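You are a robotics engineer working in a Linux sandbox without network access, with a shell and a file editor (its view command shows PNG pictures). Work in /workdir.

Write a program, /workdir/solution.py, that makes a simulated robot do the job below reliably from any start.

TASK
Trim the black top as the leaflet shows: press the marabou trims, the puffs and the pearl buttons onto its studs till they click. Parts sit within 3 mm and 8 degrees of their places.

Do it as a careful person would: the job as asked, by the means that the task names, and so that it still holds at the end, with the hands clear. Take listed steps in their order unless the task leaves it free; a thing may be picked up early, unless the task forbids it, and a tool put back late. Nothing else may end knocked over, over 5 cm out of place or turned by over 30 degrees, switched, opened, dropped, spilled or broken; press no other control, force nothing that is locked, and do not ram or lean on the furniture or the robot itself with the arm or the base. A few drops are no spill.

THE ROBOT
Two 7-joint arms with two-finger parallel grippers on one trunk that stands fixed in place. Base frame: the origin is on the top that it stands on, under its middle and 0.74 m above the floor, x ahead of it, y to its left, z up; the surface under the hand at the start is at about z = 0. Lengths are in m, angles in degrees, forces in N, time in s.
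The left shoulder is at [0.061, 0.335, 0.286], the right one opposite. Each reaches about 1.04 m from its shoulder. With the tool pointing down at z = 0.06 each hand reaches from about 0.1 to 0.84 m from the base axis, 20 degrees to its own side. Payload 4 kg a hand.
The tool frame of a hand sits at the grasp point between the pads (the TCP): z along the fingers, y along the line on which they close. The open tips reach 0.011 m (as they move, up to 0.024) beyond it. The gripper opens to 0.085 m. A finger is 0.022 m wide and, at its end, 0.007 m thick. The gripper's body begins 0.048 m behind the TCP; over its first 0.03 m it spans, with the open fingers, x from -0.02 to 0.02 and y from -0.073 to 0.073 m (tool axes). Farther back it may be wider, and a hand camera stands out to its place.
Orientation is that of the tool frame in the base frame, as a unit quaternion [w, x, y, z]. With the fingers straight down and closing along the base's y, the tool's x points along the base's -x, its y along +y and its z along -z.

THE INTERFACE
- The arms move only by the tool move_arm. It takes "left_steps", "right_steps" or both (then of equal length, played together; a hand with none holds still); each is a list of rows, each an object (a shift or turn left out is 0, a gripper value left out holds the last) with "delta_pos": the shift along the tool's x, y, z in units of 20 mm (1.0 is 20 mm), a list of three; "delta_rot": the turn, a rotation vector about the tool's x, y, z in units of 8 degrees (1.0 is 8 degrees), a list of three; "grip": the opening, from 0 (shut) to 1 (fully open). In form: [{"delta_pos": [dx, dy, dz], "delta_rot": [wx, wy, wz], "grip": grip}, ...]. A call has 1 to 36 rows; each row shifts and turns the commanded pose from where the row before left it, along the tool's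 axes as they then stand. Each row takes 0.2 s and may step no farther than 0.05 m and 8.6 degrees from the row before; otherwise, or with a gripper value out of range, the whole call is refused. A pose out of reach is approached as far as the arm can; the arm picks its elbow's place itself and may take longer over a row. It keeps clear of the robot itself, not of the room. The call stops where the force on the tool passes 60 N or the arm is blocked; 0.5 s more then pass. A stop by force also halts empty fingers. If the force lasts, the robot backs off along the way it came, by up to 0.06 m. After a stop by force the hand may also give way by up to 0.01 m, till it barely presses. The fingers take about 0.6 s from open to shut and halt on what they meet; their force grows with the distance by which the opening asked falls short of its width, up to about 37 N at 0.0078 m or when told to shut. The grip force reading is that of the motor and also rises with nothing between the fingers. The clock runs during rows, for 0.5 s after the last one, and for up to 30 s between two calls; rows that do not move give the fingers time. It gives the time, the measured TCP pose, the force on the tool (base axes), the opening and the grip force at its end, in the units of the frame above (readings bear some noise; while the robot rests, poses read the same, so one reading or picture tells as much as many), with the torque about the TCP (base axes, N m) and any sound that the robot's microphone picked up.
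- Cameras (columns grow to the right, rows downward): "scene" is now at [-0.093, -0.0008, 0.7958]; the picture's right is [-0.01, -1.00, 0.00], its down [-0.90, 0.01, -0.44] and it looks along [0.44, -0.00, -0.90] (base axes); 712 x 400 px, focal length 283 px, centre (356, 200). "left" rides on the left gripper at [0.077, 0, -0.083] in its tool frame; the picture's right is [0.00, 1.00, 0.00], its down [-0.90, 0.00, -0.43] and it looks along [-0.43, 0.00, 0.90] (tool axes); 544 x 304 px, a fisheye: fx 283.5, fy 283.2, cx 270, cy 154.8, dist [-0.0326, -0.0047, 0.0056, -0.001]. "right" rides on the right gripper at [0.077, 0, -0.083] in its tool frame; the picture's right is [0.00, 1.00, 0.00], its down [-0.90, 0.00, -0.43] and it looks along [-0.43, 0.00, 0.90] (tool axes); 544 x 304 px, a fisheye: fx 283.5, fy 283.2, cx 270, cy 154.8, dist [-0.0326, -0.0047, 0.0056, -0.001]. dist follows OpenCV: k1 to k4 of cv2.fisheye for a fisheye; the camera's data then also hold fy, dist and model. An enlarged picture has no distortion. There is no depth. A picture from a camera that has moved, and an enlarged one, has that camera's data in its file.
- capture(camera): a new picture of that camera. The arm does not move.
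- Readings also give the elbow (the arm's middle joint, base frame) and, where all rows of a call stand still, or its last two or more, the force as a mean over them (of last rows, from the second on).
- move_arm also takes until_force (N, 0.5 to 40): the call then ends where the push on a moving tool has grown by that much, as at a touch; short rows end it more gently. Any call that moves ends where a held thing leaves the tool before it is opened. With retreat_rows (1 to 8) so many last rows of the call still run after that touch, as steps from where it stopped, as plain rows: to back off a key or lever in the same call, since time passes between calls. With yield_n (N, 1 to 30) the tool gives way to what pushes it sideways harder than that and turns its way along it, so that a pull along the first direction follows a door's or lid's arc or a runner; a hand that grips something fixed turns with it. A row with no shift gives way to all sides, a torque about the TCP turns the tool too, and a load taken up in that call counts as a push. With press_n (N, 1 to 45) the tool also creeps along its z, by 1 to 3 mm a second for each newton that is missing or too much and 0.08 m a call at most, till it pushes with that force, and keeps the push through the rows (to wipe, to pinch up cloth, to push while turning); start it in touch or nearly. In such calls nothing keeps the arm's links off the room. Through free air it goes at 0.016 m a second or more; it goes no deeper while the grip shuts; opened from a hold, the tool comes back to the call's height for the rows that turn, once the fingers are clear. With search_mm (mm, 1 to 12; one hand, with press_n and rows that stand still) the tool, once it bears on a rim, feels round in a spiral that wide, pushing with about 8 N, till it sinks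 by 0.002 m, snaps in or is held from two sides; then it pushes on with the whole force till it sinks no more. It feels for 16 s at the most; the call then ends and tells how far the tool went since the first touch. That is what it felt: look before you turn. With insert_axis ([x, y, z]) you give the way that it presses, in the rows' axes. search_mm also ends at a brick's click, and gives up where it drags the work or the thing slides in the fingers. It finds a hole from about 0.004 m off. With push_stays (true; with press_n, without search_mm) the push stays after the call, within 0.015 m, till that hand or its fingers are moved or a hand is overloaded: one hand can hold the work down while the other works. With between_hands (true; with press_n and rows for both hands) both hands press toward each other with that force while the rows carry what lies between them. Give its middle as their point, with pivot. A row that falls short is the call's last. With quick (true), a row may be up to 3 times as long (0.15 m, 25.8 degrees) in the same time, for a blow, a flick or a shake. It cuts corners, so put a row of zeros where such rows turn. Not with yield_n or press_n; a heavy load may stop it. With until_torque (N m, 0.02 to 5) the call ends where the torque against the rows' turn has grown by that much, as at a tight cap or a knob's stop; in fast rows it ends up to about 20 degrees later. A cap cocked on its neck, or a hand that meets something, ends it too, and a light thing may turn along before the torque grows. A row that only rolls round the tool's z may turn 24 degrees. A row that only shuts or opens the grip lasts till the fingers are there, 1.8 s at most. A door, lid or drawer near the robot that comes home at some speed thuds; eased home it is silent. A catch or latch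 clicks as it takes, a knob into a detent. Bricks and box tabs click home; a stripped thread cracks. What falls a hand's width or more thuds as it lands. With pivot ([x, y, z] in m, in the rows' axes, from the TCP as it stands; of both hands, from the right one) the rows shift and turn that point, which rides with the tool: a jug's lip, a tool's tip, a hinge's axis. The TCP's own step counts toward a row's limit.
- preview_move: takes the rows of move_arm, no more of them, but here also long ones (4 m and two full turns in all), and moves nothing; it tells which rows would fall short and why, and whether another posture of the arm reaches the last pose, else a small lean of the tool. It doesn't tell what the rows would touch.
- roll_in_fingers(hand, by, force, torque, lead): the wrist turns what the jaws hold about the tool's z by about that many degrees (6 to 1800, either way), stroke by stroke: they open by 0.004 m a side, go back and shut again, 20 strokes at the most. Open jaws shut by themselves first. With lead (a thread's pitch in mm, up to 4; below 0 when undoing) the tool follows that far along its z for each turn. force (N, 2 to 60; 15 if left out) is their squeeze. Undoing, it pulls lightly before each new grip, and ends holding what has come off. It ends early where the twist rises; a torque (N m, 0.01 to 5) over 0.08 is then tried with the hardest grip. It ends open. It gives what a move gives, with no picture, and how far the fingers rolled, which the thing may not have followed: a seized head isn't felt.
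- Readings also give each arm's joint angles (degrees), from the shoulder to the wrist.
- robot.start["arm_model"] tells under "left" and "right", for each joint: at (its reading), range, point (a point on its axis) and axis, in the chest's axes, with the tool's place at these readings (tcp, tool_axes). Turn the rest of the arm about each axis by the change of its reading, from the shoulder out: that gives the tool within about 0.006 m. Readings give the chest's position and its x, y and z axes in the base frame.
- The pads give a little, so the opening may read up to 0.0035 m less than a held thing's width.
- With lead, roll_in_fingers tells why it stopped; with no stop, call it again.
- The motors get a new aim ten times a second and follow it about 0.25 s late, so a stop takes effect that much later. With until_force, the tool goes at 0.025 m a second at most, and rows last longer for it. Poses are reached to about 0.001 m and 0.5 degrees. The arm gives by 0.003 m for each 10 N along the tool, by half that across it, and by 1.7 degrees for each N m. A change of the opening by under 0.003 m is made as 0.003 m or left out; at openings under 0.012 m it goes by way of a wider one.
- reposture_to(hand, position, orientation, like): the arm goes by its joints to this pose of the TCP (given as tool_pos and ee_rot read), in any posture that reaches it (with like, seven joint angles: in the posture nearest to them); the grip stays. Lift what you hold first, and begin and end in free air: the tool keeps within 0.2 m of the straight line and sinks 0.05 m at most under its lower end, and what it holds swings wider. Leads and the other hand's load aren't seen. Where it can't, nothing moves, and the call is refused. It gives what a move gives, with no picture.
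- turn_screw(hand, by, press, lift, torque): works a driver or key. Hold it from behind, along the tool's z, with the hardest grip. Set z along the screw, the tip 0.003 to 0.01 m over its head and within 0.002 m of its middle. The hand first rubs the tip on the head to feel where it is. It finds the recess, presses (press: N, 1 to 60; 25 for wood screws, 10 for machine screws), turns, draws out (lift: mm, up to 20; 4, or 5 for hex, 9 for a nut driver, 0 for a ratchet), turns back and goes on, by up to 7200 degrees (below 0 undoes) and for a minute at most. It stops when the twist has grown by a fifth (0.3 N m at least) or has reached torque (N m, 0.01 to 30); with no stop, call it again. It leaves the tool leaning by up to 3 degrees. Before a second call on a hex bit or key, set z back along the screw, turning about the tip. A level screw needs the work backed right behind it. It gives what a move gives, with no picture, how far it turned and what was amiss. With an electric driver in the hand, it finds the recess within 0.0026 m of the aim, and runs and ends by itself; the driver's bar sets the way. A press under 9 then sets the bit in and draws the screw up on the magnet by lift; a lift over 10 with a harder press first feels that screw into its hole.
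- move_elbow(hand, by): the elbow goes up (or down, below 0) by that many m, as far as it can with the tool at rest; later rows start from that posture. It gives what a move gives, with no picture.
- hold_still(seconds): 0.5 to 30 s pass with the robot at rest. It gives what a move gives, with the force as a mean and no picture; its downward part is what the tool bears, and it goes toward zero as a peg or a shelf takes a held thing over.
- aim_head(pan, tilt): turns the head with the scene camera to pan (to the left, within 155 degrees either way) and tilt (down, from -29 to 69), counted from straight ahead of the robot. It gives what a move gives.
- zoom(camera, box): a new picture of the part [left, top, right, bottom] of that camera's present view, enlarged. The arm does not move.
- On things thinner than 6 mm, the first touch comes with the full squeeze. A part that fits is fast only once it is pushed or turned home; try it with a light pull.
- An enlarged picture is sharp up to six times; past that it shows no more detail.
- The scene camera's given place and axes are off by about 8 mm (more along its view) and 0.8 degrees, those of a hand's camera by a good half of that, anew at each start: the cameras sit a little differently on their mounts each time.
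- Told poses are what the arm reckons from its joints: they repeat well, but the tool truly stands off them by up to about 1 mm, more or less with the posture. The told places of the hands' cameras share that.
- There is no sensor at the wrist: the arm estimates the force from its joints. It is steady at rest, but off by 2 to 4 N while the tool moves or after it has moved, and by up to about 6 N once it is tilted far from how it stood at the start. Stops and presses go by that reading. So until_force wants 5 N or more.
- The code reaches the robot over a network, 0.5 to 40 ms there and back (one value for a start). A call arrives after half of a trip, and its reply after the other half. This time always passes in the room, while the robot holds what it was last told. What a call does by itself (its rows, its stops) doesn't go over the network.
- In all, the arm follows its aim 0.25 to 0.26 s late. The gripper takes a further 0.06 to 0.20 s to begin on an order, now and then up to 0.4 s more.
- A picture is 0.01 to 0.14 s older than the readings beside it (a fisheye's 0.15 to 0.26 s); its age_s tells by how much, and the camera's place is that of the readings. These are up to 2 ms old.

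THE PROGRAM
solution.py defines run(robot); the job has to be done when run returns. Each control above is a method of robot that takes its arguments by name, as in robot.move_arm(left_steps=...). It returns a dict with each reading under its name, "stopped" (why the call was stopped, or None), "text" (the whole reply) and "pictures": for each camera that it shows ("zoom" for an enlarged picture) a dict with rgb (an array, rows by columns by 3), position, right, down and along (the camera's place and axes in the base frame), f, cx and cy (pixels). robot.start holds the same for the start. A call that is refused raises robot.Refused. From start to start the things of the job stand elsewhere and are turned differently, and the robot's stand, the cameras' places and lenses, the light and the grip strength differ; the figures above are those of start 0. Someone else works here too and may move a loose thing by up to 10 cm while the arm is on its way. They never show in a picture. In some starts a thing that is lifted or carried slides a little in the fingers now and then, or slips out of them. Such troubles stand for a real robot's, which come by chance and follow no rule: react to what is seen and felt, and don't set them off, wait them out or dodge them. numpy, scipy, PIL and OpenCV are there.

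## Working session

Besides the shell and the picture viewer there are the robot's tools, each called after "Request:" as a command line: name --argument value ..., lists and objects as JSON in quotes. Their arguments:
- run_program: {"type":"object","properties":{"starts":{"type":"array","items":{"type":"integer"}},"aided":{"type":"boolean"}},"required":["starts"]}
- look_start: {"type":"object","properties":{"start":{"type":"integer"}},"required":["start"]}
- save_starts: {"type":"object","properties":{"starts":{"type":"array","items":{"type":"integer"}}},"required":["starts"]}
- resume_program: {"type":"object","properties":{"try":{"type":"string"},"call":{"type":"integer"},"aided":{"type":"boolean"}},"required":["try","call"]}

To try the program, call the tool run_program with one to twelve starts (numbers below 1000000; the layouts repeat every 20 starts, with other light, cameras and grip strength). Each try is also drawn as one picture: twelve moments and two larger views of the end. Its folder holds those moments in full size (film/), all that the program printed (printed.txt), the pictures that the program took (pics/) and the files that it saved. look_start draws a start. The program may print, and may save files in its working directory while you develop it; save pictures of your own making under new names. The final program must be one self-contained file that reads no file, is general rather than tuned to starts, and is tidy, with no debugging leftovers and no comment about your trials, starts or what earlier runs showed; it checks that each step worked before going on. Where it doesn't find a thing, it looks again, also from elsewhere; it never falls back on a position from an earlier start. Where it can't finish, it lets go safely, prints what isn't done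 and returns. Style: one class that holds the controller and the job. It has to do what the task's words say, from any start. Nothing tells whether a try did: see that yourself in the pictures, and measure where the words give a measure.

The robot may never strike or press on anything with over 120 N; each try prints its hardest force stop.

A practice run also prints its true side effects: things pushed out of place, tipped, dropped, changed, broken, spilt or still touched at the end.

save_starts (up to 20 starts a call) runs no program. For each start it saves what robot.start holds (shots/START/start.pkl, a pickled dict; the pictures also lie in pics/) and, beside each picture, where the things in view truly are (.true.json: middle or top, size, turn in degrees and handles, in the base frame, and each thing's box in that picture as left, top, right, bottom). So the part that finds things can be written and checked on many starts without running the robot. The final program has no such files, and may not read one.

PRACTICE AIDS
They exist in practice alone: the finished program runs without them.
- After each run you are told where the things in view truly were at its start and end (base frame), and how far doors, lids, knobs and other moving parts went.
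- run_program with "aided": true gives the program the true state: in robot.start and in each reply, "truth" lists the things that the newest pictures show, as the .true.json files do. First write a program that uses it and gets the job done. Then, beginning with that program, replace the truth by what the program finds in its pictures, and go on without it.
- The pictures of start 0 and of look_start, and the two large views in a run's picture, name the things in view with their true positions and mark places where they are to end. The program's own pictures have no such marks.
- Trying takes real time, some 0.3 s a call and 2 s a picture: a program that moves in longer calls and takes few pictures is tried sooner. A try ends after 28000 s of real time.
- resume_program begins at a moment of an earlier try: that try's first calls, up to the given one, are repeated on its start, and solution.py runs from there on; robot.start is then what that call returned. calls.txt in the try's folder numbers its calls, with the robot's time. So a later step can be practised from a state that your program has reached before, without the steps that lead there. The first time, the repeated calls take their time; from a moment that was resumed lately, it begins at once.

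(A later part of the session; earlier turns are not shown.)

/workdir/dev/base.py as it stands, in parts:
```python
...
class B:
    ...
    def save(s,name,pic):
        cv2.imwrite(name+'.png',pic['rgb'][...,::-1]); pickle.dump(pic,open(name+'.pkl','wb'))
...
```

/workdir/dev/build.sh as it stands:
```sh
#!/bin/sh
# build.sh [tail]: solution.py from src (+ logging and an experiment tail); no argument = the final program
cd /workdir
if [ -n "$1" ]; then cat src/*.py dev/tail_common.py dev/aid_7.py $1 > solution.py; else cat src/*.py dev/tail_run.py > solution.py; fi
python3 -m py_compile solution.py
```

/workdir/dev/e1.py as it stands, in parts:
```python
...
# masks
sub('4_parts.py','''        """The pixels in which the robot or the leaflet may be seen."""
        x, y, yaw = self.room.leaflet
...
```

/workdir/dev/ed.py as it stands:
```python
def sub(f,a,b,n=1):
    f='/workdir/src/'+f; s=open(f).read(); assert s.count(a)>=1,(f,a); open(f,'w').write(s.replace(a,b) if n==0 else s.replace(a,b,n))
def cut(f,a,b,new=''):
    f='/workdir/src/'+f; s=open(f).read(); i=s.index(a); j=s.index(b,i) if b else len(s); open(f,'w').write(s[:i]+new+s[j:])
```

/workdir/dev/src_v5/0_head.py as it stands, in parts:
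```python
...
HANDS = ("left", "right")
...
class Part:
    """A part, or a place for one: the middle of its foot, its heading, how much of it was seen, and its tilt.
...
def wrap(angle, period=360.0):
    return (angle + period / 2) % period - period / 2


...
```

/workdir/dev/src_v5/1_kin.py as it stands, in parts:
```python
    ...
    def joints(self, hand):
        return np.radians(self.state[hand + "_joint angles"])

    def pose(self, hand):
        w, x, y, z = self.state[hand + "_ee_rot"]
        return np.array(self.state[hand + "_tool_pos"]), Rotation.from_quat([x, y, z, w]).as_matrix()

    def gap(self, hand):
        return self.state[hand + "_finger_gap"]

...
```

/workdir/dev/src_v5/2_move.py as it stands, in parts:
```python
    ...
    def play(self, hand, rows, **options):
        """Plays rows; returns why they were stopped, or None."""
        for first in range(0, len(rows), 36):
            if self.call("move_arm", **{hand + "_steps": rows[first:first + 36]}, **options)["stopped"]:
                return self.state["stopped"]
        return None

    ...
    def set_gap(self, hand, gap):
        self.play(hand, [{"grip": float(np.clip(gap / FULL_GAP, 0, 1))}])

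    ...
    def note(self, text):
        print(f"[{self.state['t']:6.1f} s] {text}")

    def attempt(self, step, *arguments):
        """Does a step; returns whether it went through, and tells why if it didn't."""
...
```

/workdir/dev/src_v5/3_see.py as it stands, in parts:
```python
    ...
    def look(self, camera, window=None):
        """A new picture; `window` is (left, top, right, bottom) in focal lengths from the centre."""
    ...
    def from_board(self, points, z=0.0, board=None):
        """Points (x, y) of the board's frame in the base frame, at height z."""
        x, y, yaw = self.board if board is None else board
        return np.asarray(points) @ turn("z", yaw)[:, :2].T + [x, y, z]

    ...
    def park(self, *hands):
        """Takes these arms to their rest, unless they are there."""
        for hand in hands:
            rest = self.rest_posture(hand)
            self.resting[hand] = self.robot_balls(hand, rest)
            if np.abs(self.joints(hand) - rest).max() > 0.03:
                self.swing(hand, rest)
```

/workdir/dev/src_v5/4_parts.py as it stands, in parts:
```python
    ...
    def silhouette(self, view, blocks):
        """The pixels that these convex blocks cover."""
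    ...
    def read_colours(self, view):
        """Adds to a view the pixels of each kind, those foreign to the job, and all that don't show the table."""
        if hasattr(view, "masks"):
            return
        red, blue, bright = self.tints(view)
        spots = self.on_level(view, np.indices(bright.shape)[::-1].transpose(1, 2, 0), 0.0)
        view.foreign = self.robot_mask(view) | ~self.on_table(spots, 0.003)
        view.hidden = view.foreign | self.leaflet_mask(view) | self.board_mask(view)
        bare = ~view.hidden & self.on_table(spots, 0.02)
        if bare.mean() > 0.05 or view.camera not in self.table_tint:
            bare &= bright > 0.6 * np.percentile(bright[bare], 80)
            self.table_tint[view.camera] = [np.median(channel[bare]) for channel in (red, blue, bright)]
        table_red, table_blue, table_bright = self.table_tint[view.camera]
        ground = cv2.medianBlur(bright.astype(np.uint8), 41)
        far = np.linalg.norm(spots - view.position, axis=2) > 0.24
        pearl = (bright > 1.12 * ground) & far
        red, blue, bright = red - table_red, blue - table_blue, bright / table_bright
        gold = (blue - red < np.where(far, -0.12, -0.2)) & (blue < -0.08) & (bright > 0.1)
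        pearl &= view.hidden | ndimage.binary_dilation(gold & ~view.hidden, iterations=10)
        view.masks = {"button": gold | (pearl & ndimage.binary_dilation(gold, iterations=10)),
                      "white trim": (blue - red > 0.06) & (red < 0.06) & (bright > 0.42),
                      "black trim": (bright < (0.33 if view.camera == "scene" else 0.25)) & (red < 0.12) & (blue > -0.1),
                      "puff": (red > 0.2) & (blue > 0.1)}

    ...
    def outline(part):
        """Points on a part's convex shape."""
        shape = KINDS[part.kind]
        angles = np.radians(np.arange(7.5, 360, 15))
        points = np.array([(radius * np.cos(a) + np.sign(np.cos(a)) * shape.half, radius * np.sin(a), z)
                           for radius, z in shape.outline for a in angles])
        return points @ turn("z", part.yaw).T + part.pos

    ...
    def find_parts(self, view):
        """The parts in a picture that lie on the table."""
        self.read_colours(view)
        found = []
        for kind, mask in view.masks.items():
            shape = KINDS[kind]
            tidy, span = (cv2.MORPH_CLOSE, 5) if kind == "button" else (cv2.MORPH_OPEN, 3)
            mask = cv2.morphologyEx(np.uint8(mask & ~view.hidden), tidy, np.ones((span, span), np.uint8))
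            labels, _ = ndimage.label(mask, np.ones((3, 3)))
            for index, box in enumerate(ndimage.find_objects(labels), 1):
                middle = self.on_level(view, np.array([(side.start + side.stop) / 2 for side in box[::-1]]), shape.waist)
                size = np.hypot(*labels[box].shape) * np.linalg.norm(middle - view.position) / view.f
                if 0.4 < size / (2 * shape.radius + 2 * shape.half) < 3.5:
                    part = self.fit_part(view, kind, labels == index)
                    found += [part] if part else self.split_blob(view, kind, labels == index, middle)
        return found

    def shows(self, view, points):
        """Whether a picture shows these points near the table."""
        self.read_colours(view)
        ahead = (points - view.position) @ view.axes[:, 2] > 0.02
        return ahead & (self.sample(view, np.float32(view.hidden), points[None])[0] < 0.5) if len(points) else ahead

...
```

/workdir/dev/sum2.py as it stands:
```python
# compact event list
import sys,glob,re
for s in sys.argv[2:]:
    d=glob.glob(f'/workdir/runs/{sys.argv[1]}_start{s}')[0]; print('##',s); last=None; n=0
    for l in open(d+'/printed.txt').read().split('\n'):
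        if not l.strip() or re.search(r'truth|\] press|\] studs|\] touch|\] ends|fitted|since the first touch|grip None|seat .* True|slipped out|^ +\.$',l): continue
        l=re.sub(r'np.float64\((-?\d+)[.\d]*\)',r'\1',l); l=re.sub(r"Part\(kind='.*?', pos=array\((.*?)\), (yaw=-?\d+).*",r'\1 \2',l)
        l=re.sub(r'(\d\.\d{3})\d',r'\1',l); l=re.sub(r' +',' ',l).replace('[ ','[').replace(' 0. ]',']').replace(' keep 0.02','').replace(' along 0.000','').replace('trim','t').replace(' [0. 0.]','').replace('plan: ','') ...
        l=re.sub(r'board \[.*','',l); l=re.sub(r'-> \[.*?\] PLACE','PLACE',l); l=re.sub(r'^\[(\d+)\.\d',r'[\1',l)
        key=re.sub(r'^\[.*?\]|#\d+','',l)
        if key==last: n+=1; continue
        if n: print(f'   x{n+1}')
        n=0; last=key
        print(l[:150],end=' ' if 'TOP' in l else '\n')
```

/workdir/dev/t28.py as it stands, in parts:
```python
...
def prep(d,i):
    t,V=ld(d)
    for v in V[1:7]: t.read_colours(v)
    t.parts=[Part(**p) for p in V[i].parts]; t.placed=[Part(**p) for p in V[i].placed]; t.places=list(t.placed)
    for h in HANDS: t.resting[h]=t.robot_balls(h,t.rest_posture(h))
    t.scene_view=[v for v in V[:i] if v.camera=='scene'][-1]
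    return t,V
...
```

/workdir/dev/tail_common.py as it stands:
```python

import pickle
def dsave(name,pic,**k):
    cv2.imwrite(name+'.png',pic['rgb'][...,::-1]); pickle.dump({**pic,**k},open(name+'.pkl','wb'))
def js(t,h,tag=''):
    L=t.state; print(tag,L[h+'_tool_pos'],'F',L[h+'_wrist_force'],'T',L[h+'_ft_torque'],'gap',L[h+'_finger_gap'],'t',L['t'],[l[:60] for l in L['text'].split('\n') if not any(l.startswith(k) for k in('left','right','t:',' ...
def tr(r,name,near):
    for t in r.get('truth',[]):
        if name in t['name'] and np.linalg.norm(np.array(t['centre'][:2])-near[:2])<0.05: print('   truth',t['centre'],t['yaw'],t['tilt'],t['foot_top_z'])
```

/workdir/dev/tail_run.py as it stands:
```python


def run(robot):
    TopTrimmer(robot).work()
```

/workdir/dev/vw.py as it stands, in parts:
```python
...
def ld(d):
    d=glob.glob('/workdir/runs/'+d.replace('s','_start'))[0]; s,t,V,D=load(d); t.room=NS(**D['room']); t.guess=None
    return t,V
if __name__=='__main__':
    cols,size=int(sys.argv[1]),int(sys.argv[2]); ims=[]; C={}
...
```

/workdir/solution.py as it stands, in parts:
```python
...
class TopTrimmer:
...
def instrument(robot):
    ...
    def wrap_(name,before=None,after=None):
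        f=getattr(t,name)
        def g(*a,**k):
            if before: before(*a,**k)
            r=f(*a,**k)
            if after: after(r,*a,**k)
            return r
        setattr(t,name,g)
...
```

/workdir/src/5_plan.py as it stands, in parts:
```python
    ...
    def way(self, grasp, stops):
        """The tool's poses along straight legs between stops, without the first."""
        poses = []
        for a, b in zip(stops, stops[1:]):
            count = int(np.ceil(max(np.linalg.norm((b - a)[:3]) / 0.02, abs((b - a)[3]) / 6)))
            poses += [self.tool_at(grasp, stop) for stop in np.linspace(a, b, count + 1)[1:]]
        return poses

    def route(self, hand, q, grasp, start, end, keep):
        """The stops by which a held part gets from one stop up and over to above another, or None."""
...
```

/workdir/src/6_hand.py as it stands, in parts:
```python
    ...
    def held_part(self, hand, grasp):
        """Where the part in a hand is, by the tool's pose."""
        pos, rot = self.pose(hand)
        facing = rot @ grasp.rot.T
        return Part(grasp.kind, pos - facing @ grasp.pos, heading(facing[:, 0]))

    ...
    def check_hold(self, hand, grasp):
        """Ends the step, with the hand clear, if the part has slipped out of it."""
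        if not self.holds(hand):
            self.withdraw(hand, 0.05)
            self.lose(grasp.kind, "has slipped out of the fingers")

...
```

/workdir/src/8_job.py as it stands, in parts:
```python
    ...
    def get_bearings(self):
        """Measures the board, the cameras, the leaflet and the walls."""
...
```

View /workdir/v/a.png

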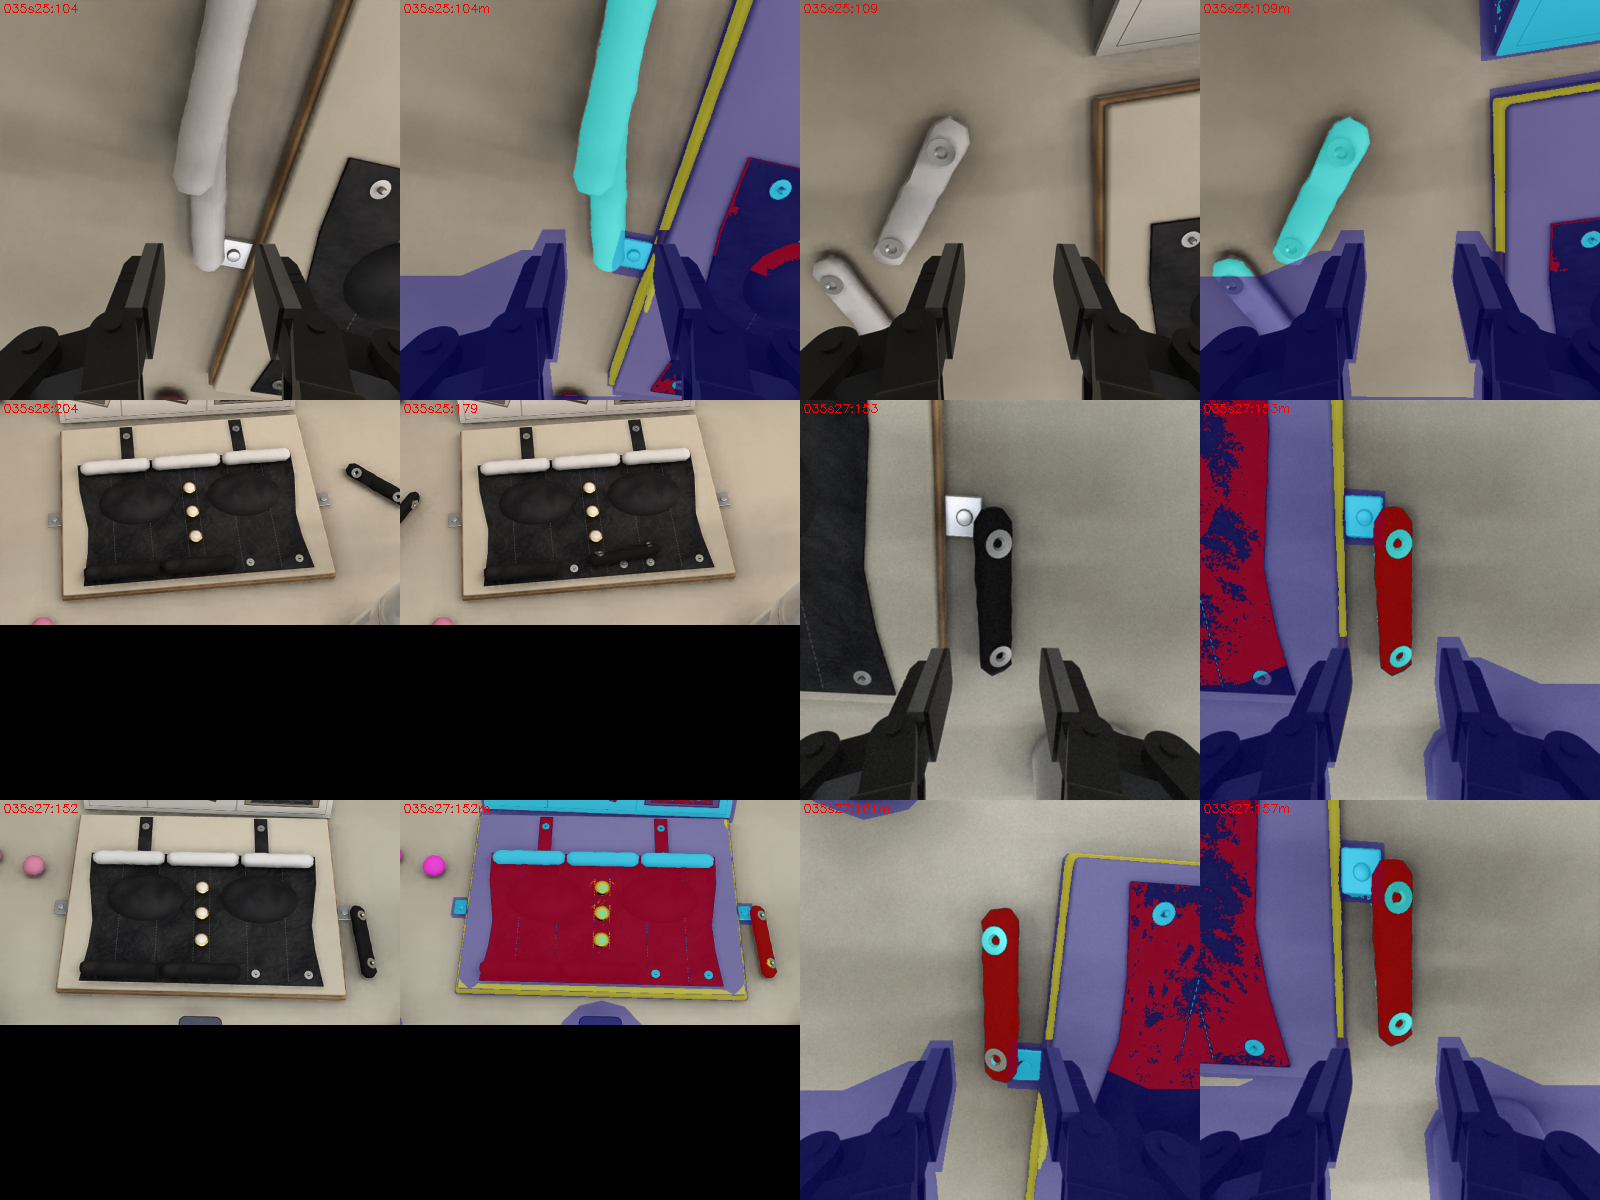

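```bash
cd /workdir/dev; python3 - <<'E'
from ed import *
sub('4_parts.py','''            labels, _ = ndimage.label(mask, np.ones((3, 3)))
            for index, box in enumerate(ndimage.find_objects(labels), 1):
                middle''','''            if kind == "black trim" and kind in self.dropped:
                # The bright sockets of one that has toppled would cut off its ends.
                mask = cv2.morphologyEx(mask, cv2.MORPH_CLOSE, np.ones(self.KK[view.camera in HANDS], np.uint8))
            labels, _ = ndimage.label(mask, np.ones((3, 3)))
            for index, box in enumerate(ndimage.find_objects(labels), 1):
                middle''')
E
cat > t32.py <<'E'
from vw import *
from multiprocessing import Pool
def one(d):
    t,V=ld(d); res=[]
    for v in V[1:7]: t.read_colours(v)
    t.dropped={'black trim'}
    for i,v in enumerate(V):
        T=[x for x in v.truth or [] if x['name'].endswith('trim') and x['centre'][2]<.014 and x['tilt']>40]
        if not T: continue
        t.read_colours(v); v.masks={'black trim':v.masks['black trim']}
        for x in T:
            P=Part('black trim',np.r_[x['centre'][:2],0],x['yaw']); o=t.outline(P)
            if t.shows(v,o).mean()<.9 or v.masks['black trim'][t.silhouette(v,[o])].mean()<.3: continue
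            r=[]
            for k in (1,5,9,13,19):
                t.KK=[(k,k)]*2; F=[np.linalg.norm(p.pos-P.pos) for p in t.find_parts(v)]
                r.append(min(F+[1]))
            res.append((v.camera!='scene',r))
        del v.masks,v.hidden,v.foreign
    return res
if __name__=='__main__':
    ds=[d.split('/')[-1].replace('_start','s') for d in sorted(glob.glob('/workdir/runs/03[045]_*'))]
    with Pool(2) as p: R=sum(p.map(one,ds),[])
    for h in (False,True):
        A=np.array([r for c,r in R if c==h]); ok=A<.008; print(h,len(A),ok.sum(0),[round(np.median(A[:,j][ok[:,j]])*1000,1) for j in range(5)],[round(np.percentile(A[:,j][ok[:,j]],95)*1000,1) for j in range(5)])
E
time python3 t32.py
```

```text
False 33 [18 20 24 29 24] [np.float64(0.8), np.float64(1.0), np.float64(1.0), np.float64(1.2), np.float64(1.0)] [np.float64(2.0), np.float64(2.0), np.float64(2.0), np.float64(3.0), np.float64(2.1)]
True 83 [79 79 79 80 81] [np.float64(1.2), np.float64(1.2), np.float64(1.2), np.float64(1.2), np.float64(1.2)] [np.float64(1.9), np.float64(1.9), np.float64(1.9), np.float64(1.9), np.float64(1.9)]
real	1m10.281s
user	1m46.316s
sys	0m3.952s
```

```bash
cd /workdir/dev; python3 - <<'E'
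from ed import *
sub('4_parts.py','np.ones(self.KK[view.camera in HANDS], np.uint8)','np.ones((13, 13), np.uint8)')
E
cat > t33.py <<'E'
from t28 import *
t,V=prep('035s27',153); t.dropped={'black trim'}
for i in (153,157,161): print(i,t.find_parts(V[i]))
t,V=prep('035s25',204); t.dropped={'black trim'}
for i in (202,203,204): print(i,[p for p in t.find_parts(V[i]) if 'black' in p.kind])
E
python3 t33.py; grep -n "" ../runs/035_start54/calls.txt | awk 'NR>0' | grep -E "10(8[5-9]|9[0-9])\." | head -20
```

```text
153 [Part(kind='black trim', pos=array([ 0.2142, -0.2432,  0.    ]), yaw=np.float64(3.3327080078212874), whole=np.float64(0.8333333333333334), tilt=0.0)]
157 [Part(kind='black trim', pos=array([ 0.2136, -0.2432,  0.    ]), yaw=np.float64(2.8820149917070945), whole=np.float64(0.75), tilt=0.0)]
161 [Part(kind='black trim', pos=array([ 0.2137, -0.2435,  0.    ]), yaw=np.float64(2.664932457500422), whole=np.float64(0.75), tilt=0.0)]
202 []
203 [Part(kind='black trim', pos=array([ 0.3322, -0.416 ,  0.    ]), yaw=np.float64(47.53122377214845), whole=np.float64(1.0), tilt=0.0)]
204 [Part(kind='black trim', pos=array([ 0.335 , -0.4178,  0.    ]), yaw=np.float64(51.954057677755095), whole=np.float64(0.5), tilt=0.0)]
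669:669 1088.4 s move_arm
670:670 1089.3 s move_arm
671:671 1090.4 s move_arm
672:672 1091.3 s move_arm
673:673 1091.3 s zoom
674:674 1092.1 s reposture_to
675:675 1097.6 s reposture_to
676:676 1097.6 s zoom
677:677 1097.6 s zoom
678:678 1097.6 s zoom
679:679 1099.4 s reposture_to
```

```bash
cd /workdir/dev; cat > aid_12.py <<'E'
# stress test: the harness lets go of each trim at the board's edge
def run(robot):
    t=instrument(robot)
    rng=np.random.default_rng(int(abs(robot.start['pictures']['scene']['rgb'].astype(int).sum())))
    oc=t.carry; count={}
    t.wrap_('shove',lambda p: t.note(f'SHOVE {p.pos} {p.yaw:.0f}'))
    def carry(hand,grasp,poses):
        key=t.now
        if len(poses)>6 and count.get(key,0)<1 and len(poses)!=14:
            count[key]=1
            held=t.held_part(hand,grasp); start=np.r_[held.pos,held.yaw]
            for n in range(40):
                off=rng.uniform(.008,.018)
                if n<25: xy,yaw=(-.139-off,rng.uniform(-.18,.18)),90
                else: xy,yaw=(rng.uniform(-.1,.12),rng.choice([-1,1])*(.2095+off)),0
                yaw=held.yaw+wrap(yaw+rng.uniform(-5,5)-held.yaw,180)
                stops=t.route(hand,t.joints(hand),grasp,start,np.r_[t.from_board(xy),yaw],.01)
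                if stops: break
            else: return oc(hand,grasp,poses)
            oc(hand,grasp,t.way(grasp,stops))
            t.set_gap(hand,t.gap(hand)+.008); t.play(hand,[{}]*2); t.set_gap(hand,0)
            t.note(f"DROP {grasp.kind} at {t.pose(hand)[0]} gap {t.gap(hand)}")
            try: t.check_hold(hand,grasp)
            finally:
                t.look('scene',(-.8,-.6,.8,.6))
                print('      LIES',[(x['centre'],x['yaw'],x['tilt']) for x in t.last['truth'] or [] if grasp.kind.split()[-1] in x['name'] and 'leaf' not in x['name'] and np.linalg.norm(np.array(x['centre'][:2])-t.pose(hand)[0][:2])<0.12 and not any(np.linalg.norm(p.pos[:2]-x['centre'][:2])<.003 for p in t.placed)],'board',t.board[:2])
        return oc(hand,grasp,poses)
    t.carry=carry
    try:
        t.get_bearings()
        for i in (3,4,6,7,8):
            t.now=i; t.attempt(t.fill,t.places[i])
        t.park(*HANDS); print('PLACED',len(t.placed))
    except Exception: print(traceback.format_exc())
    t.save()
E
cd ..; sh dev/build.sh dev/aid_12.py
```

```text
(no output)
```

Request:
run_program --starts '[54,24,26,22,28,35]' --aided true

```text
start 54: the program ran to its end; ended at 996 s after 591 calls; force stops 0; side effects: none; picture: runs/036_start54/film.png
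truly, at the start (base frame, m): marabou trim middle [0.238, 0.47, 0.01], turned 113.0 degrees; marabou trim middle [0.339, 0.368, 0.01], turned -81.0 degrees; marabou trim middle [0.359, 0.504, 0.01], turned 10.0 degrees; marabou trim middle [0.4, -0.185, 0.01], turned 175.0 degrees; marabou trim middle [0.399, -0.261, 0.01], turned -5.0 degrees; marabou trim middle [0.441, -0.394, 0.01], turned 82.0 degrees; marabou puff middle [0.173, 0.339, 0.014], turned 81.0 degrees; marabou puff middle [0.557, 0.316, 0.014], turned -166.0 degrees; pearl button middle [0.541, -0.256, 0.007], turned -45.0 degrees; pearl button middle [0.255, -0.317, 0.007], turned -20.0 degrees; pearl button middle [0.156, -0.296, 0.007], turned 52.0 degrees; trimming leaflet middle [0.595, 0.032, 0.133], turned -90.0 degrees
truly, at the end (base frame, m): 
6.1 s] the black trim can't be reached
PLACED 3
                                                                                                                                                                                                                                                                                                                                                                                                                                                                                                                                                                                                                                                                                                                                                                                                                                                                                                                                                                                                                                                                                                                                                                                                                                                                                                                                                                                                                                                                                                                                                               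                                                                                                                                                                                                                                                                                                                                                                                                                                                                                                                                                                                                                                                                                                                                                                                                                                                                                                                                                                                   .

start 24: the program ran to its end; ended at 1048 s after 562 calls; force stops 0; side effects: none; picture: runs/036_start24/film.png
truly, at the start (base frame, m): marabou trim middle [0.358, 0.426, 0.01], turned 73.0 degrees; marabou trim middle [0.414, 0.283, 0.01], turned 88.0 degrees; marabou trim middle [0.501, 0.269, 0.01], turned -179.0 degrees; marabou trim middle [0.647, -0.392, 0.01], turned 73.0 degrees; marabou trim middle [0.431, -0.401, 0.01], turned -79.0 degrees; marabou trim middle [0.261, -0.366, 0.01], turned -177.0 degrees; marabou puff middle [0.484, 0.331, 0.014], turned -100.0 degrees; marabou puff middle [0.541, 0.373, 0.014], turned 163.0 degrees; pearl button middle [0.133, -0.191, 0.007], turned 108.0 degrees; pearl button middle [0.166, -0.099, 0.007], turned -31.0 degrees; pearl button middle [0.257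, -0.26, 0.007], turned -108.0 degrees; trimming leaflet middle [0.644, 0.0, 0.133], turned -90.0 degrees
truly, at the end (base frame, m): marabou trim middle [0.44, -0.117, 0.032], turned 90.0 degrees; marabou trim middle [0.44, 0.0, 0.032], turned 90.0 degrees; marabou trim middle [0.183, -0.172, 0.01], turned -85.0 degrees; marabou trim middle [0.257, 0.117, 0.032], turned 90.0 degrees; marabou trim middle [0.257, 0.0, 0.032], turned -90.0 degrees; marabou trim middle [0.257, -0.117, 0.032], turned -90.0 degrees; marabou puff middle [0.484, 0.331, 0.014], turned -100.0 degrees; marabou puff middle [0.541, 0.373, 0.014], turned 163.0 degrees; pearl button middle [0.133, -0.191, 0.007], turned 108.0 degrees; pearl button middle [0.166, -0.099, 0.007], turned -31.0 degrees; pearl button middle [0.257, -0.26, 0.007], turned -108.0 degrees
t black trim True off [-0.9 -0.8 -0.1]
PLACED 5
                                                                                                                                                                                                                                                                                                                                                                                                                                                                                                                                                                                                                                                                                                                                                                                                                                                                                                                                                                                                                                                                                                                                                                                                                                                                                                                                                                                                                                                                                                                                                            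                                                                                                                                                                                                                                                                                                                                                                                                                                                                                                                                                                                                                                                                                                                                                                                                                                                                                                                                                                                      .

start 26: the program ran to its end; ended at 1392 s after 738 calls; force stops 0; side effects: none; picture: runs/036_start26/film.png
truly, at the start (base frame, m): marabou trim middle [0.389, 0.425, 0.01], turned 27.0 degrees; marabou trim middle [0.419, 0.29, 0.01], turned -35.0 degrees; marabou trim middle [0.651, 0.44, 0.01], turned 47.0 degrees; marabou trim middle [0.658, -0.413, 0.01], turned -107.0 degrees; marabou trim middle [0.552, -0.352, 0.01], turned 68.0 degrees; marabou trim middle [0.304, -0.341, 0.01], turned 129.0 degrees; marabou puff middle [0.262, 0.284, 0.014], turned -142.0 degrees; marabou puff middle [0.595, 0.327, 0.014], turned 55.0 degrees; pearl button middle [0.408, -0.325, 0.007], turned 153.0 degrees; pearl button middle [0.47, -0.312, 0.007], turned -173.0 degrees; pearl button middle [0.441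, -0.478, 0.007], turned -53.0 degrees; trimming leaflet middle [0.637, 0.001, 0.133], turned -89.0 degrees
truly, at the end (base frame, m): marabou trim middle [0.177, -0.044, 0.01], turned 85.0 degrees; marabou trim middle [0.44, -0.117, 0.032], turned -90.0 degrees; marabou trim middle [0.44, 0.0, 0.032], turned 90.0 degrees; marabou trim middle [0.257, 0.0, 0.032], turned -90.0 degrees; marabou trim middle [0.215, -0.125, 0.012], turned 89.0 degrees; marabou trim middle [0.192, -0.084, 0.011], turned 81.0 degrees; marabou puff middle [0.262, 0.284, 0.014], turned -142.0 degrees; marabou puff middle [0.595, 0.327, 0.014], turned 55.0 degrees; pearl button middle [0.408, -0.325, 0.007], turned 153.0 degrees; pearl button middle [0.47, -0.312, 0.007], turned -173.0 degrees; pearl button middle [0.441, -0.478, 0.007], turned -53.0 degrees
2.9 s] the black trim can't be reached
PLACED 3
                                                                                                                                                                                                                                                                                                                                                                                                                                                                                                                                                                                                                                                                                                                                                                                                                                                                                                                                                                                                                                                                                                                                                                                                                                                                                                                                                                                                                                                                                                                                                           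                                                                                                                                                                                                                                                                                                                                                                                                                                                                                                                                                                                                                                                                                                                                                                                                                                                                                                                                                                                       .

start 22: the program ran to its end; ended at 1281 s after 598 calls; force stops 0; side effects: none; picture: runs/036_start22/film.png
truly, at the start (base frame, m): marabou trim middle [0.24, 0.378, 0.01], turned -116.0 degrees; marabou trim middle [0.332, 0.501, 0.01], turned 68.0 degrees; marabou trim middle [0.495, 0.446, 0.01], turned 119.0 degrees; marabou trim middle [0.537, -0.253, 0.01], turned -74.0 degrees; marabou trim middle [0.322, -0.278, 0.01], turned 96.0 degrees; marabou trim middle [0.396, -0.409, 0.01], turned 86.0 degrees; marabou puff middle [0.348, 0.381, 0.014], turned -78.0 degrees; marabou puff middle [0.374, 0.316, 0.014], turned 22.0 degrees; pearl button middle [0.458, -0.221, 0.007], turned 171.0 degrees; pearl button middle [0.269, -0.361, 0.007], turned -156.0 degrees; pearl button middle [0.648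, -0.262, 0.007], turned -36.0 degrees; trimming leaflet middle [0.594, 0.05, 0.133], turned -90.0 degrees
truly, at the end (base frame, m): marabou trim middle [0.147, -0.052, 0.011], turned -90.0 degrees; marabou trim middle [0.39, -0.067, 0.032], turned 90.0 degrees; marabou trim middle [0.116, -0.046, 0.01], turned 83.0 degrees; marabou trim middle [0.207, -0.067, 0.032], turned -90.0 degrees; marabou trim middle [0.315, 0.491, 0.01], turned 170.0 degrees; marabou trim middle [0.166, -0.091, 0.011], turned 90.0 degrees; marabou puff middle [0.348, 0.381, 0.014], turned -78.0 degrees; marabou puff middle [0.374, 0.316, 0.014], turned 22.0 degrees; pearl button middle [0.458, -0.221, 0.007], turned 171.0 degrees; pearl button middle [0.269, -0.361, 0.007], turned -156.0 degrees; pearl button middle [0.648, -0.262, 0.007], turned -36.0 degrees
t black trim True off [ 0.6  0.6 -1.1]
PLACED 2
                                                                                                                                                                                                                                                                                                                                                                                                                                                                                                                                                                                                                                                                                                                                                                                                                                                                                                                                                                                                                                                                                                                                                                                                                                                                                                                                                                                                                                                                                                                                                      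                                                                                                                                                                                                                                                                                                                                                                                                                                                                                                                                                                                                                                                                                                                                                                                                                                                                                                                                                                                            .

start 28: the program ran to its end; ended at 799 s after 434 calls; force stops 0; side effects: none; picture: runs/036_start28/film.png
truly, at the start (base frame, m): marabou trim middle [0.408, 0.402, 0.01], turned 174.0 degrees; marabou trim middle [0.289, 0.265, 0.01], turned -81.0 degrees; marabou trim middle [0.417, 0.305, 0.01], turned -80.0 degrees; marabou trim middle [0.236, -0.439, 0.01], turned -167.0 degrees; marabou trim middle [0.233, -0.349, 0.01], turned -180.0 degrees; marabou trim middle [0.578, -0.485, 0.01], turned -144.0 degrees; marabou puff middle [0.489, 0.201, 0.014], turned -90.0 degrees; marabou puff middle [0.571, 0.269, 0.014], turned -126.0 degrees; pearl button middle [0.447, -0.294, 0.007], turned 27.0 degrees; pearl button middle [0.491, -0.343, 0.007], turned 165.0 degrees; pearl button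 middle [0.406, -0.448, 0.007], turned 178.0 degrees; trimming leaflet middle [0.636, -0.037, 0.133], turned -90.0 degrees
truly, at the end (base frame, m): marabou trim middle [0.116, -0.101, 0.01], turned 124.0 degrees; marabou trim middle [0.44, -0.05, 0.032], turned -90.0 degrees; marabou trim middle [0.44, -0.167, 0.032], turned -90.0 degrees; marabou trim middle [0.257, -0.05, 0.032], turned -90.0 degrees; marabou trim middle [0.257, 0.067, 0.032], turned 90.0 degrees; marabou trim middle [0.257, -0.167, 0.032], turned -90.0 degrees; marabou puff middle [0.489, 0.201, 0.014], turned -90.0 degrees; marabou puff middle [0.571, 0.269, 0.014], turned -126.0 degrees; pearl button middle [0.447, -0.294, 0.007], turned 27.0 degrees; pearl button middle [0.491, -0.343, 0.007], turned 165.0 degrees; pearl button middle [0.406, -0.448, 0.007], turned 178.0 degrees
t black trim True off [ 1.  -1.4 -0.1]
PLACED 5
                                                                                                                                                                                                                                                                                                                                                                                                                                                                                                                                                                                                                                                                                                                                                                                                                                                                                                                                                                                                                                                                                                                                                                                                                                                                                                                                                                                                                                                                                                                                      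                                                                                                                                                                                                                                                                                                                                                                                                                                                                                                                                                                                                                                                                                                                                                                                                                                                                                                                                                                                                            .

start 35: the program ran to its end; ended at 984 s after 561 calls; force stops 0; side effects: none; picture: runs/036_start35/film.png
truly, at the start (base frame, m): marabou trim middle [0.617, 0.364, 0.01], turned 152.0 degrees; marabou trim middle [0.398, 0.377, 0.01], turned 91.0 degrees; marabou trim middle [0.478, 0.313, 0.01], turned 130.0 degrees; marabou trim middle [0.635, -0.312, 0.01], turned 115.0 degrees; marabou trim middle [0.388, -0.385, 0.01], turned 96.0 degrees; marabou trim middle [0.467, -0.372, 0.01], turned 131.0 degrees; marabou puff middle [0.516, 0.495, 0.014], turned -91.0 degrees; marabou puff middle [0.138, 0.179, 0.014], turned 126.0 degrees; pearl button middle [0.189, -0.282, 0.007], turned 159.0 degrees; pearl button middle [0.417, -0.239, 0.007], turned 128.0 degrees; pearl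 button middle [0.507, -0.29, 0.007], turned -97.0 degrees; trimming leaflet middle [0.641, -0.007, 0.133], turned -88.0 degrees
truly, at the end (base frame, m): marabou trim middle [0.44, 0.0, 0.032], turned 90.0 degrees; marabou trim middle [0.214, -0.178, 0.01], turned 91.0 degrees; marabou trim middle [0.44, -0.117, 0.032], turned 90.0 degrees; marabou trim middle [0.257, -0.117, 0.032], turned 90.0 degrees; marabou trim middle [0.257, 0.0, 0.032], turned -90.0 degrees; marabou trim middle [0.257, 0.117, 0.032], turned 90.0 degrees; marabou puff middle [0.516, 0.495, 0.014], turned -91.0 degrees; marabou puff middle [0.138, 0.179, 0.014], turned 126.0 degrees; pearl button middle [0.189, -0.282, 0.007], turned 159.0 degrees; pearl button middle [0.417, -0.239, 0.007], turned 128.0 degrees; pearl button middle [0.507, -0.29, 0.007], turned -97.0 degrees
t black trim True off [-0.7 -0.7 -1.1]
PLACED 5
                                                                                                                                                                                                                                                                                                                                                                                                                                                                                                                                                                                                                                                                                                                                                                                                                                                                                                                                                                                                                                                                                                                                                                                                                                                                                                                                                                                                                                                                                                                                         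                                                                                                                                                                                                                                                                                                                                                                                                                                                                                                                                                                                                                                                                                                                                                                                                                                                                                                                                                                                                         .
```

```bash
cd /workdir; python3 dev/sum2.py 036 54 26 22 | grep -v -E "PLACE" | cut -c1-150 | awk '{k=$0; sub(/^\[[0-9]*\]/,"",k); gsub(/#[0-9]+/,"",k); c[k]++; if(c[k]<=2) print}'
```

```text
## 54
[101] DROP white t at [0.163 -0.071 0.077] gap 0.0
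 LIES [([0.163, -0.069, 0.01], 87.0, 0)] 
[113] stray #25 white t score 1.00 [0.163, -0.069,] yaw=86
[113] SHOVE [0.163 -0.069] 87
[142] TOP 19.1 [151] the white t was pushed out of a tight spot
[159] stray #31 white t score 0.03 None
[226] the white t can't be carried in this grip
[254] the white t can't be carried in this grip
[380] the white t isn't seen where it lay
[388] #74 white t [0.232 0.467] yaw 113 tilt None -> [0.277 0.53] spot left [-10. 0.] along 0.027
[422] #75 white t [0.132 -0.067] yaw 87 tilt None -> [0.396 0.329] spot left along 0.025
[533] DROP black t at [0.163 0.005 0.074] gap 0.0
 LIES [([0.163, 0.006, 0.01], -88.0, 0)] 
[545] stray #94 black t score 1.00 [0.167 , 0.002,] yaw=95
[545] SHOVE [0.167 0.002] 96
[575] TOP 19.0 [584] the black t was pushed out of a tight spot
[593] stray #100 black t score 0.11 None
[664] DROP black t at [0.164 0.142 0.077] gap 0.0
 LIES [([0.165, 0.145, 0.01], 91.0, 0)] 
[676] stray #118 black t score 1.00 [0.187, 0.16 ,] yaw=89
[676] SHOVE [0.187 0.16] 90
[676] the black t can't be reached
[691] stray #124 black t score 1.00 [0.187, 0.16 ,] yaw=89
[691] SHOVE [0.187 0.16] 90
[691] the black t can't be reached
[734] stray #142 black t score 1.00 [0.187, 0.170,] yaw=89
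[734] SHOVE [0.187 0.170] 90
[765] stray #154 black t score 1.00 [0.187, 0.161,] yaw=89
[765] SHOVE [0.187 0.161] 90
[845] stray #187 black t score 0.12 None
[845] #187 black t [0.131 0.003] yaw 93 tilt None -> [0.395 -0.230] spot left [-17. -14.] along 0.044
[872] DROP black t at [0.173 0.120 0.078] gap 0.0
 LIES [([0.164, 0.145, 0.01], 91.0, 0), ([0.162, 0.162, 0.029], -84.0, 0)] 
[881] stray #195 black t score 0.83 [0.167, 0.164,] yaw=92
[881] SHOVE [0.167 0.164] 93
[906] TOP 38.5 [915] the black t was pushed out of a tight spot
[924] stray #201 black t score 0.13 None
[924] SHOVE [0.101 0.159] 93
[933] SHOVE [0.101 0.159] 93
[986] SHOVE [0.101 0.159] 90
## 26
[107] DROP white t at [0.214 -0.082 0.075] gap 0.0
 LIES [([0.214, -0.082, 0.01], 92.0, 0)] 
[116] stray #25 white t score 0.99 [0.215, -0.082,] yaw=90
[116] SHOVE [0.215 -0.082] 90
[149] TOP 18.7 [158] the white t was pushed out of a tight spot
[168] stray #31 white t score 0.04 None
[231] DROP white t at [0.218 -0.045 0.075] gap 0.0
 LIES [([0.203, -0.044, 0.011], 93.0, 90), ([0.182, -0.082, 0.01], 94.0, 0)] 
[244] stray #48 white t score 0.03 None
[244] #48 white t [0.182 -0.083] yaw 93 tilt None -> [0.405 0.320] spot left along 0.042
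[278] #49 white t [0.203 -0.040] yaw 92 tilt None -> [0.325 0.440] spot left [0. 14.]
[291] there is no room for the fingers beside the white t
[383] DROP black t at [0.211 -0.084 0.075] gap 0.0
 LIES [] 
[392] stray #71 black t score 0.89 [0.224, -0.082,] yaw=90
[392] #71 black t [0.224 -0.082 0.007 ] yaw 90 tilt None -> [0.367 -0.359] spot right [-17. -20.] along -0.023 keep 0.008
[418] there is no room for the fingers beside the black t
[429] stray #78 black t score 0.90 [0.224, -0.084,] yaw=90
[429] #78 black t [0.224 -0.084 0.007 ] yaw 90 tilt None -> [0.326 -0.279] spot left [17. 20.] along -0.044 keep 0.008
[454] there is no room for the fingers beside the black t
[465] stray #85 black t score 0.89 [0.224, -0.082,] yaw=90
[465] SHOVE [0.224 -0.082] 90
[486] stray #91 black t score 0.90 [0.224, -0.082,] yaw=90
[486] SHOVE [0.224 -0.082] 90
[506] stray #97 black t score 0.90 [0.224, -0.082,] yaw=90
[521] stray #103 black t score 0.90 [0.224, -0.084,] yaw=90
[521] SHOVE [0.224 -0.084] 90
[536] SHOVE [0.224 -0.084] 90
[554] stray #115 black t score 0.89 [0.224, -0.084,] yaw=90
[588] stray #127 black t score 0.89 [0.224, -0.084,] yaw=90
[629] stray #142 black t score 0.15 None
[654] DROP black t at [0.220 -0.111 0.076] gap 0.0
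 LIES [] 
[665] stray #152 black t score 0.91 [0.227, -0.113,] yaw=87
[665] #152 black t [0.227 -0.113 0.007 ] yaw 87 tilt None -> [0.527 -0.399] spot right [-10. -20.] along 0.001 keep 0.008
[697] grip the fingers met something on their way round gap 0.030 force 1.9
[700] the fingers met something on their way round the black t
[713] stray #160 black t score 0.92 [0.233, -0.117,] yaw=87
[713] #160 black t [0.233 -0.117 0.007 ] yaw 87 tilt None -> [0.326 -0.279] spot right [-17. -20.] along 0.027
[738] grip the fingers met something on their way round gap 0.03 force 0.0
[741] the fingers met something on their way round the black t
[753] stray #168 black t score 0.92 [0.233, -0.119,] yaw=87
[753] #168 black t [0.233 -0.119 0.007 ] yaw 87 tilt None -> [0.326 -0.279] spot right [-17. -20.] along 0.044
[780] grip the fingers met something on their way round gap 0.03 force 0.3
[795] stray #176 black t score 0.91 [0.230, -0.117,] yaw=84
[795] #176 black t [0.230 -0.117 0.007 ] yaw 84 tilt None -> [0.327 -0.399] spot right [-17. -20.] along -0.023
[824] grip the fingers met something on their way round gap 0.03 force 0.0
[838] stray #184 black t score 0.91 [0.233, -0.119,] yaw=87
[838] #184 black t [0.233 -0.119 0.007 ] yaw 87 tilt None -> [0.527 -0.399] spot right [-10. -20.] along 0.001 keep 0.008
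[885] stray #192 black t score 0.90 [0.233, -0.120,] yaw=87
[885] #192 black t [0.233 -0.120 0.007 ] yaw 87 tilt None -> [0.326 -0.279] spot right [-17. -20.] along -0.040 keep 0.008
[915] grip the fingers met something on their way round gap 0.030 force 1.3
[930] stray #200 black t score 0.89 [0.227, -0.119,] yaw=90
[930] #200 black t [0.227 -0.119 0.007 ] yaw 90 tilt None -> [0.527 -0.399] spot right [-10. -20.] along 0.043 keep 0.008
[971] grip the fingers didn't get gap 0.03 force 43.9
[974] the fingers didn't get the black t
[985] stray #208 black t score 0.98 [0.233, -0.120, 0.021] yaw=99
[985] #208 black t [0.233 -0.120 0.014] yaw 99 tilt None -> [0.166 0.080] spot left [0. 14.]
[1012] grip the fingers met something on their way round gap 0.03 force 0.1
[1023] stray #216 black t score 0.98 [0.233, -0.120, 0.021] yaw=99
[1023] #216 black t [0.233 -0.120 0.021] yaw 99 tilt None -> [0.327 -0.399] spot right
[1172] DROP black t at [0.218 -0.125 0.076] gap 0.0
 LIES [([0.177, -0.044, 0.01], 85.0, 180), ([0.215, -0.125, 0.012], 89.0, 27), ([0.192, -0.084, 0.011], 81.0, 90)] 
[1183] stray #236 black t score 0.99 [0.216, -0.130,] yaw=90
[1183] SHOVE [0.216 -0.130] 90
[1203] stray #242 black t score 0.99 [0.22 , -0.130,] yaw=93
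[1203] SHOVE [0.22 -0.130] 93
[1223] stray #248 black t score 0.99 [0.22 , -0.130,] yaw=93
[1223] SHOVE [0.22 -0.130] 93
[1243] stray #254 black t score 1.00 [0.218, -0.130,] yaw=90
[1243] SHOVE [0.218 -0.130] 90
[1262] stray #260 black t score 0.99 [0.216, -0.130,] yaw=90
[1262] SHOVE [0.216 -0.130] 90
[1282] stray #266 black t score 0.99 [0.218, -0.130,] yaw=90
[1282] SHOVE [0.218 -0.130] 90
[1338] stray #284 black t score 0.99 [0.218, -0.130,] yaw=90
[1372] stray #296 black t score 1.00 [0.22 , -0.130,] yaw=93
## 22
[104] DROP white t at [0.168 -0.050 0.074 ] gap 0.0
 LIES [([0.139, -0.048, 0.01], 88.0, 180)] 
[114] stray #25 white t score 0.04 None
[187] DROP white t at [0.167 -0.045 0.075] gap 0.0
[198] stray #42 white t score 0.92 [0.157, -0.048,] yaw=86
[198] SHOVE [0.157 -0.048] 87
[198] the white t can't be reached
[217] stray #48 white t score 0.92 [0.157, -0.048,] yaw=86
[217] SHOVE [0.157 -0.048] 87
[217] the white t can't be reached
[419] stray #111 black t score 0.15 None
[445] DROP black t at [0.162 0.040 0.076 ] gap 0.0
[457] stray #121 black t score 1.00 [0.174, 0.041,] yaw=95
[457] SHOVE [0.174 0.041] 96
[474] stray #127 black t score 1.00 [0.174, 0.046,] yaw=95
[474] SHOVE [0.174 0.046] 96
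[490] stray #133 black t score 1.00 [0.174, 0.041,] yaw=95
[490] SHOVE [0.174 0.041] 96
[506] stray #139 black t score 1.00 [0.174, 0.046,] yaw=95
[506] SHOVE [0.174 0.046] 96
[688] DROP black t at [0.165 -0.087 0.073] gap 0.0
[695] stray #200 black t score 0.92 [0.176 , -0.094,] yaw=83
[695] SHOVE [0.176 -0.094] 84
[695] stray #206 black t score 0.92 [0.176 , -0.094,] yaw=83
[695] SHOVE [0.176 -0.094] 84
[931] DROP black t at [0.159 0.120 0.074] gap 0.0
 LIES [([0.164, 0.043, 0.022], -88.0, 17), ([0.161, 0.122, 0.02], 96.0, 15)] 
[946] stray #279 black t score 0.94 [0.165, 0.124,] yaw=92
[946] SHOVE [0.165 0.124] 93
[976] TOP 30.5 [985] the black t was pushed out of a tight spot
[995] stray #285 black t score 0.54 [0.172, -0.094,] yaw=92
[995] SHOVE [0.172 -0.094] 93
[1014] stray #291 black t score 0.55 [0.174, -0.094,] yaw=92
[1014] SHOVE [0.174 -0.094] 93
[1033] stray #297 black t score 0.54 [0.143, -0.065, 0.017 ] yaw=89
[1033] #297 black t [0.143 -0.065 0.017 ] yaw 90 tilt None -> [0.356 -0.269] spot right
[1056] grip the fingers didn't get gap 0.0 force 34.5
[1059] the fingers didn't get the black t
[1069] stray #305 black t score 0.56 [0.141, -0.086, 0.017 ] yaw=92
[1069] #305 black t [0.141 -0.086 0.01 ] yaw 93 tilt None -> [0.356 -0.269] spot left along 0.042
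[1093] grip the fingers met something on their way round gap 0.038 force 0.0
[1108] stray #313 black t score 0.56 [0.141, -0.081, 0.017 ] yaw=86
[1108] #313 black t [0.141 -0.081 0.017 ] yaw 87 tilt None -> [0.356 -0.269] spot right
[1131] grip the fingers didn't get gap 0.0 force 35.1
[1145] stray #321 black t score 0.79 [0.151, 0.046,] yaw=68
[1145] #321 black t [0.151 0.046] yaw 69 tilt None -> [0.356 -0.269] spot right [-17. 0.] along -0.022
[1181] #322 black t [0.112 0.123] yaw 80 tilt None -> [0.316 0.490] spot left [10. 0.] along -0.002
```

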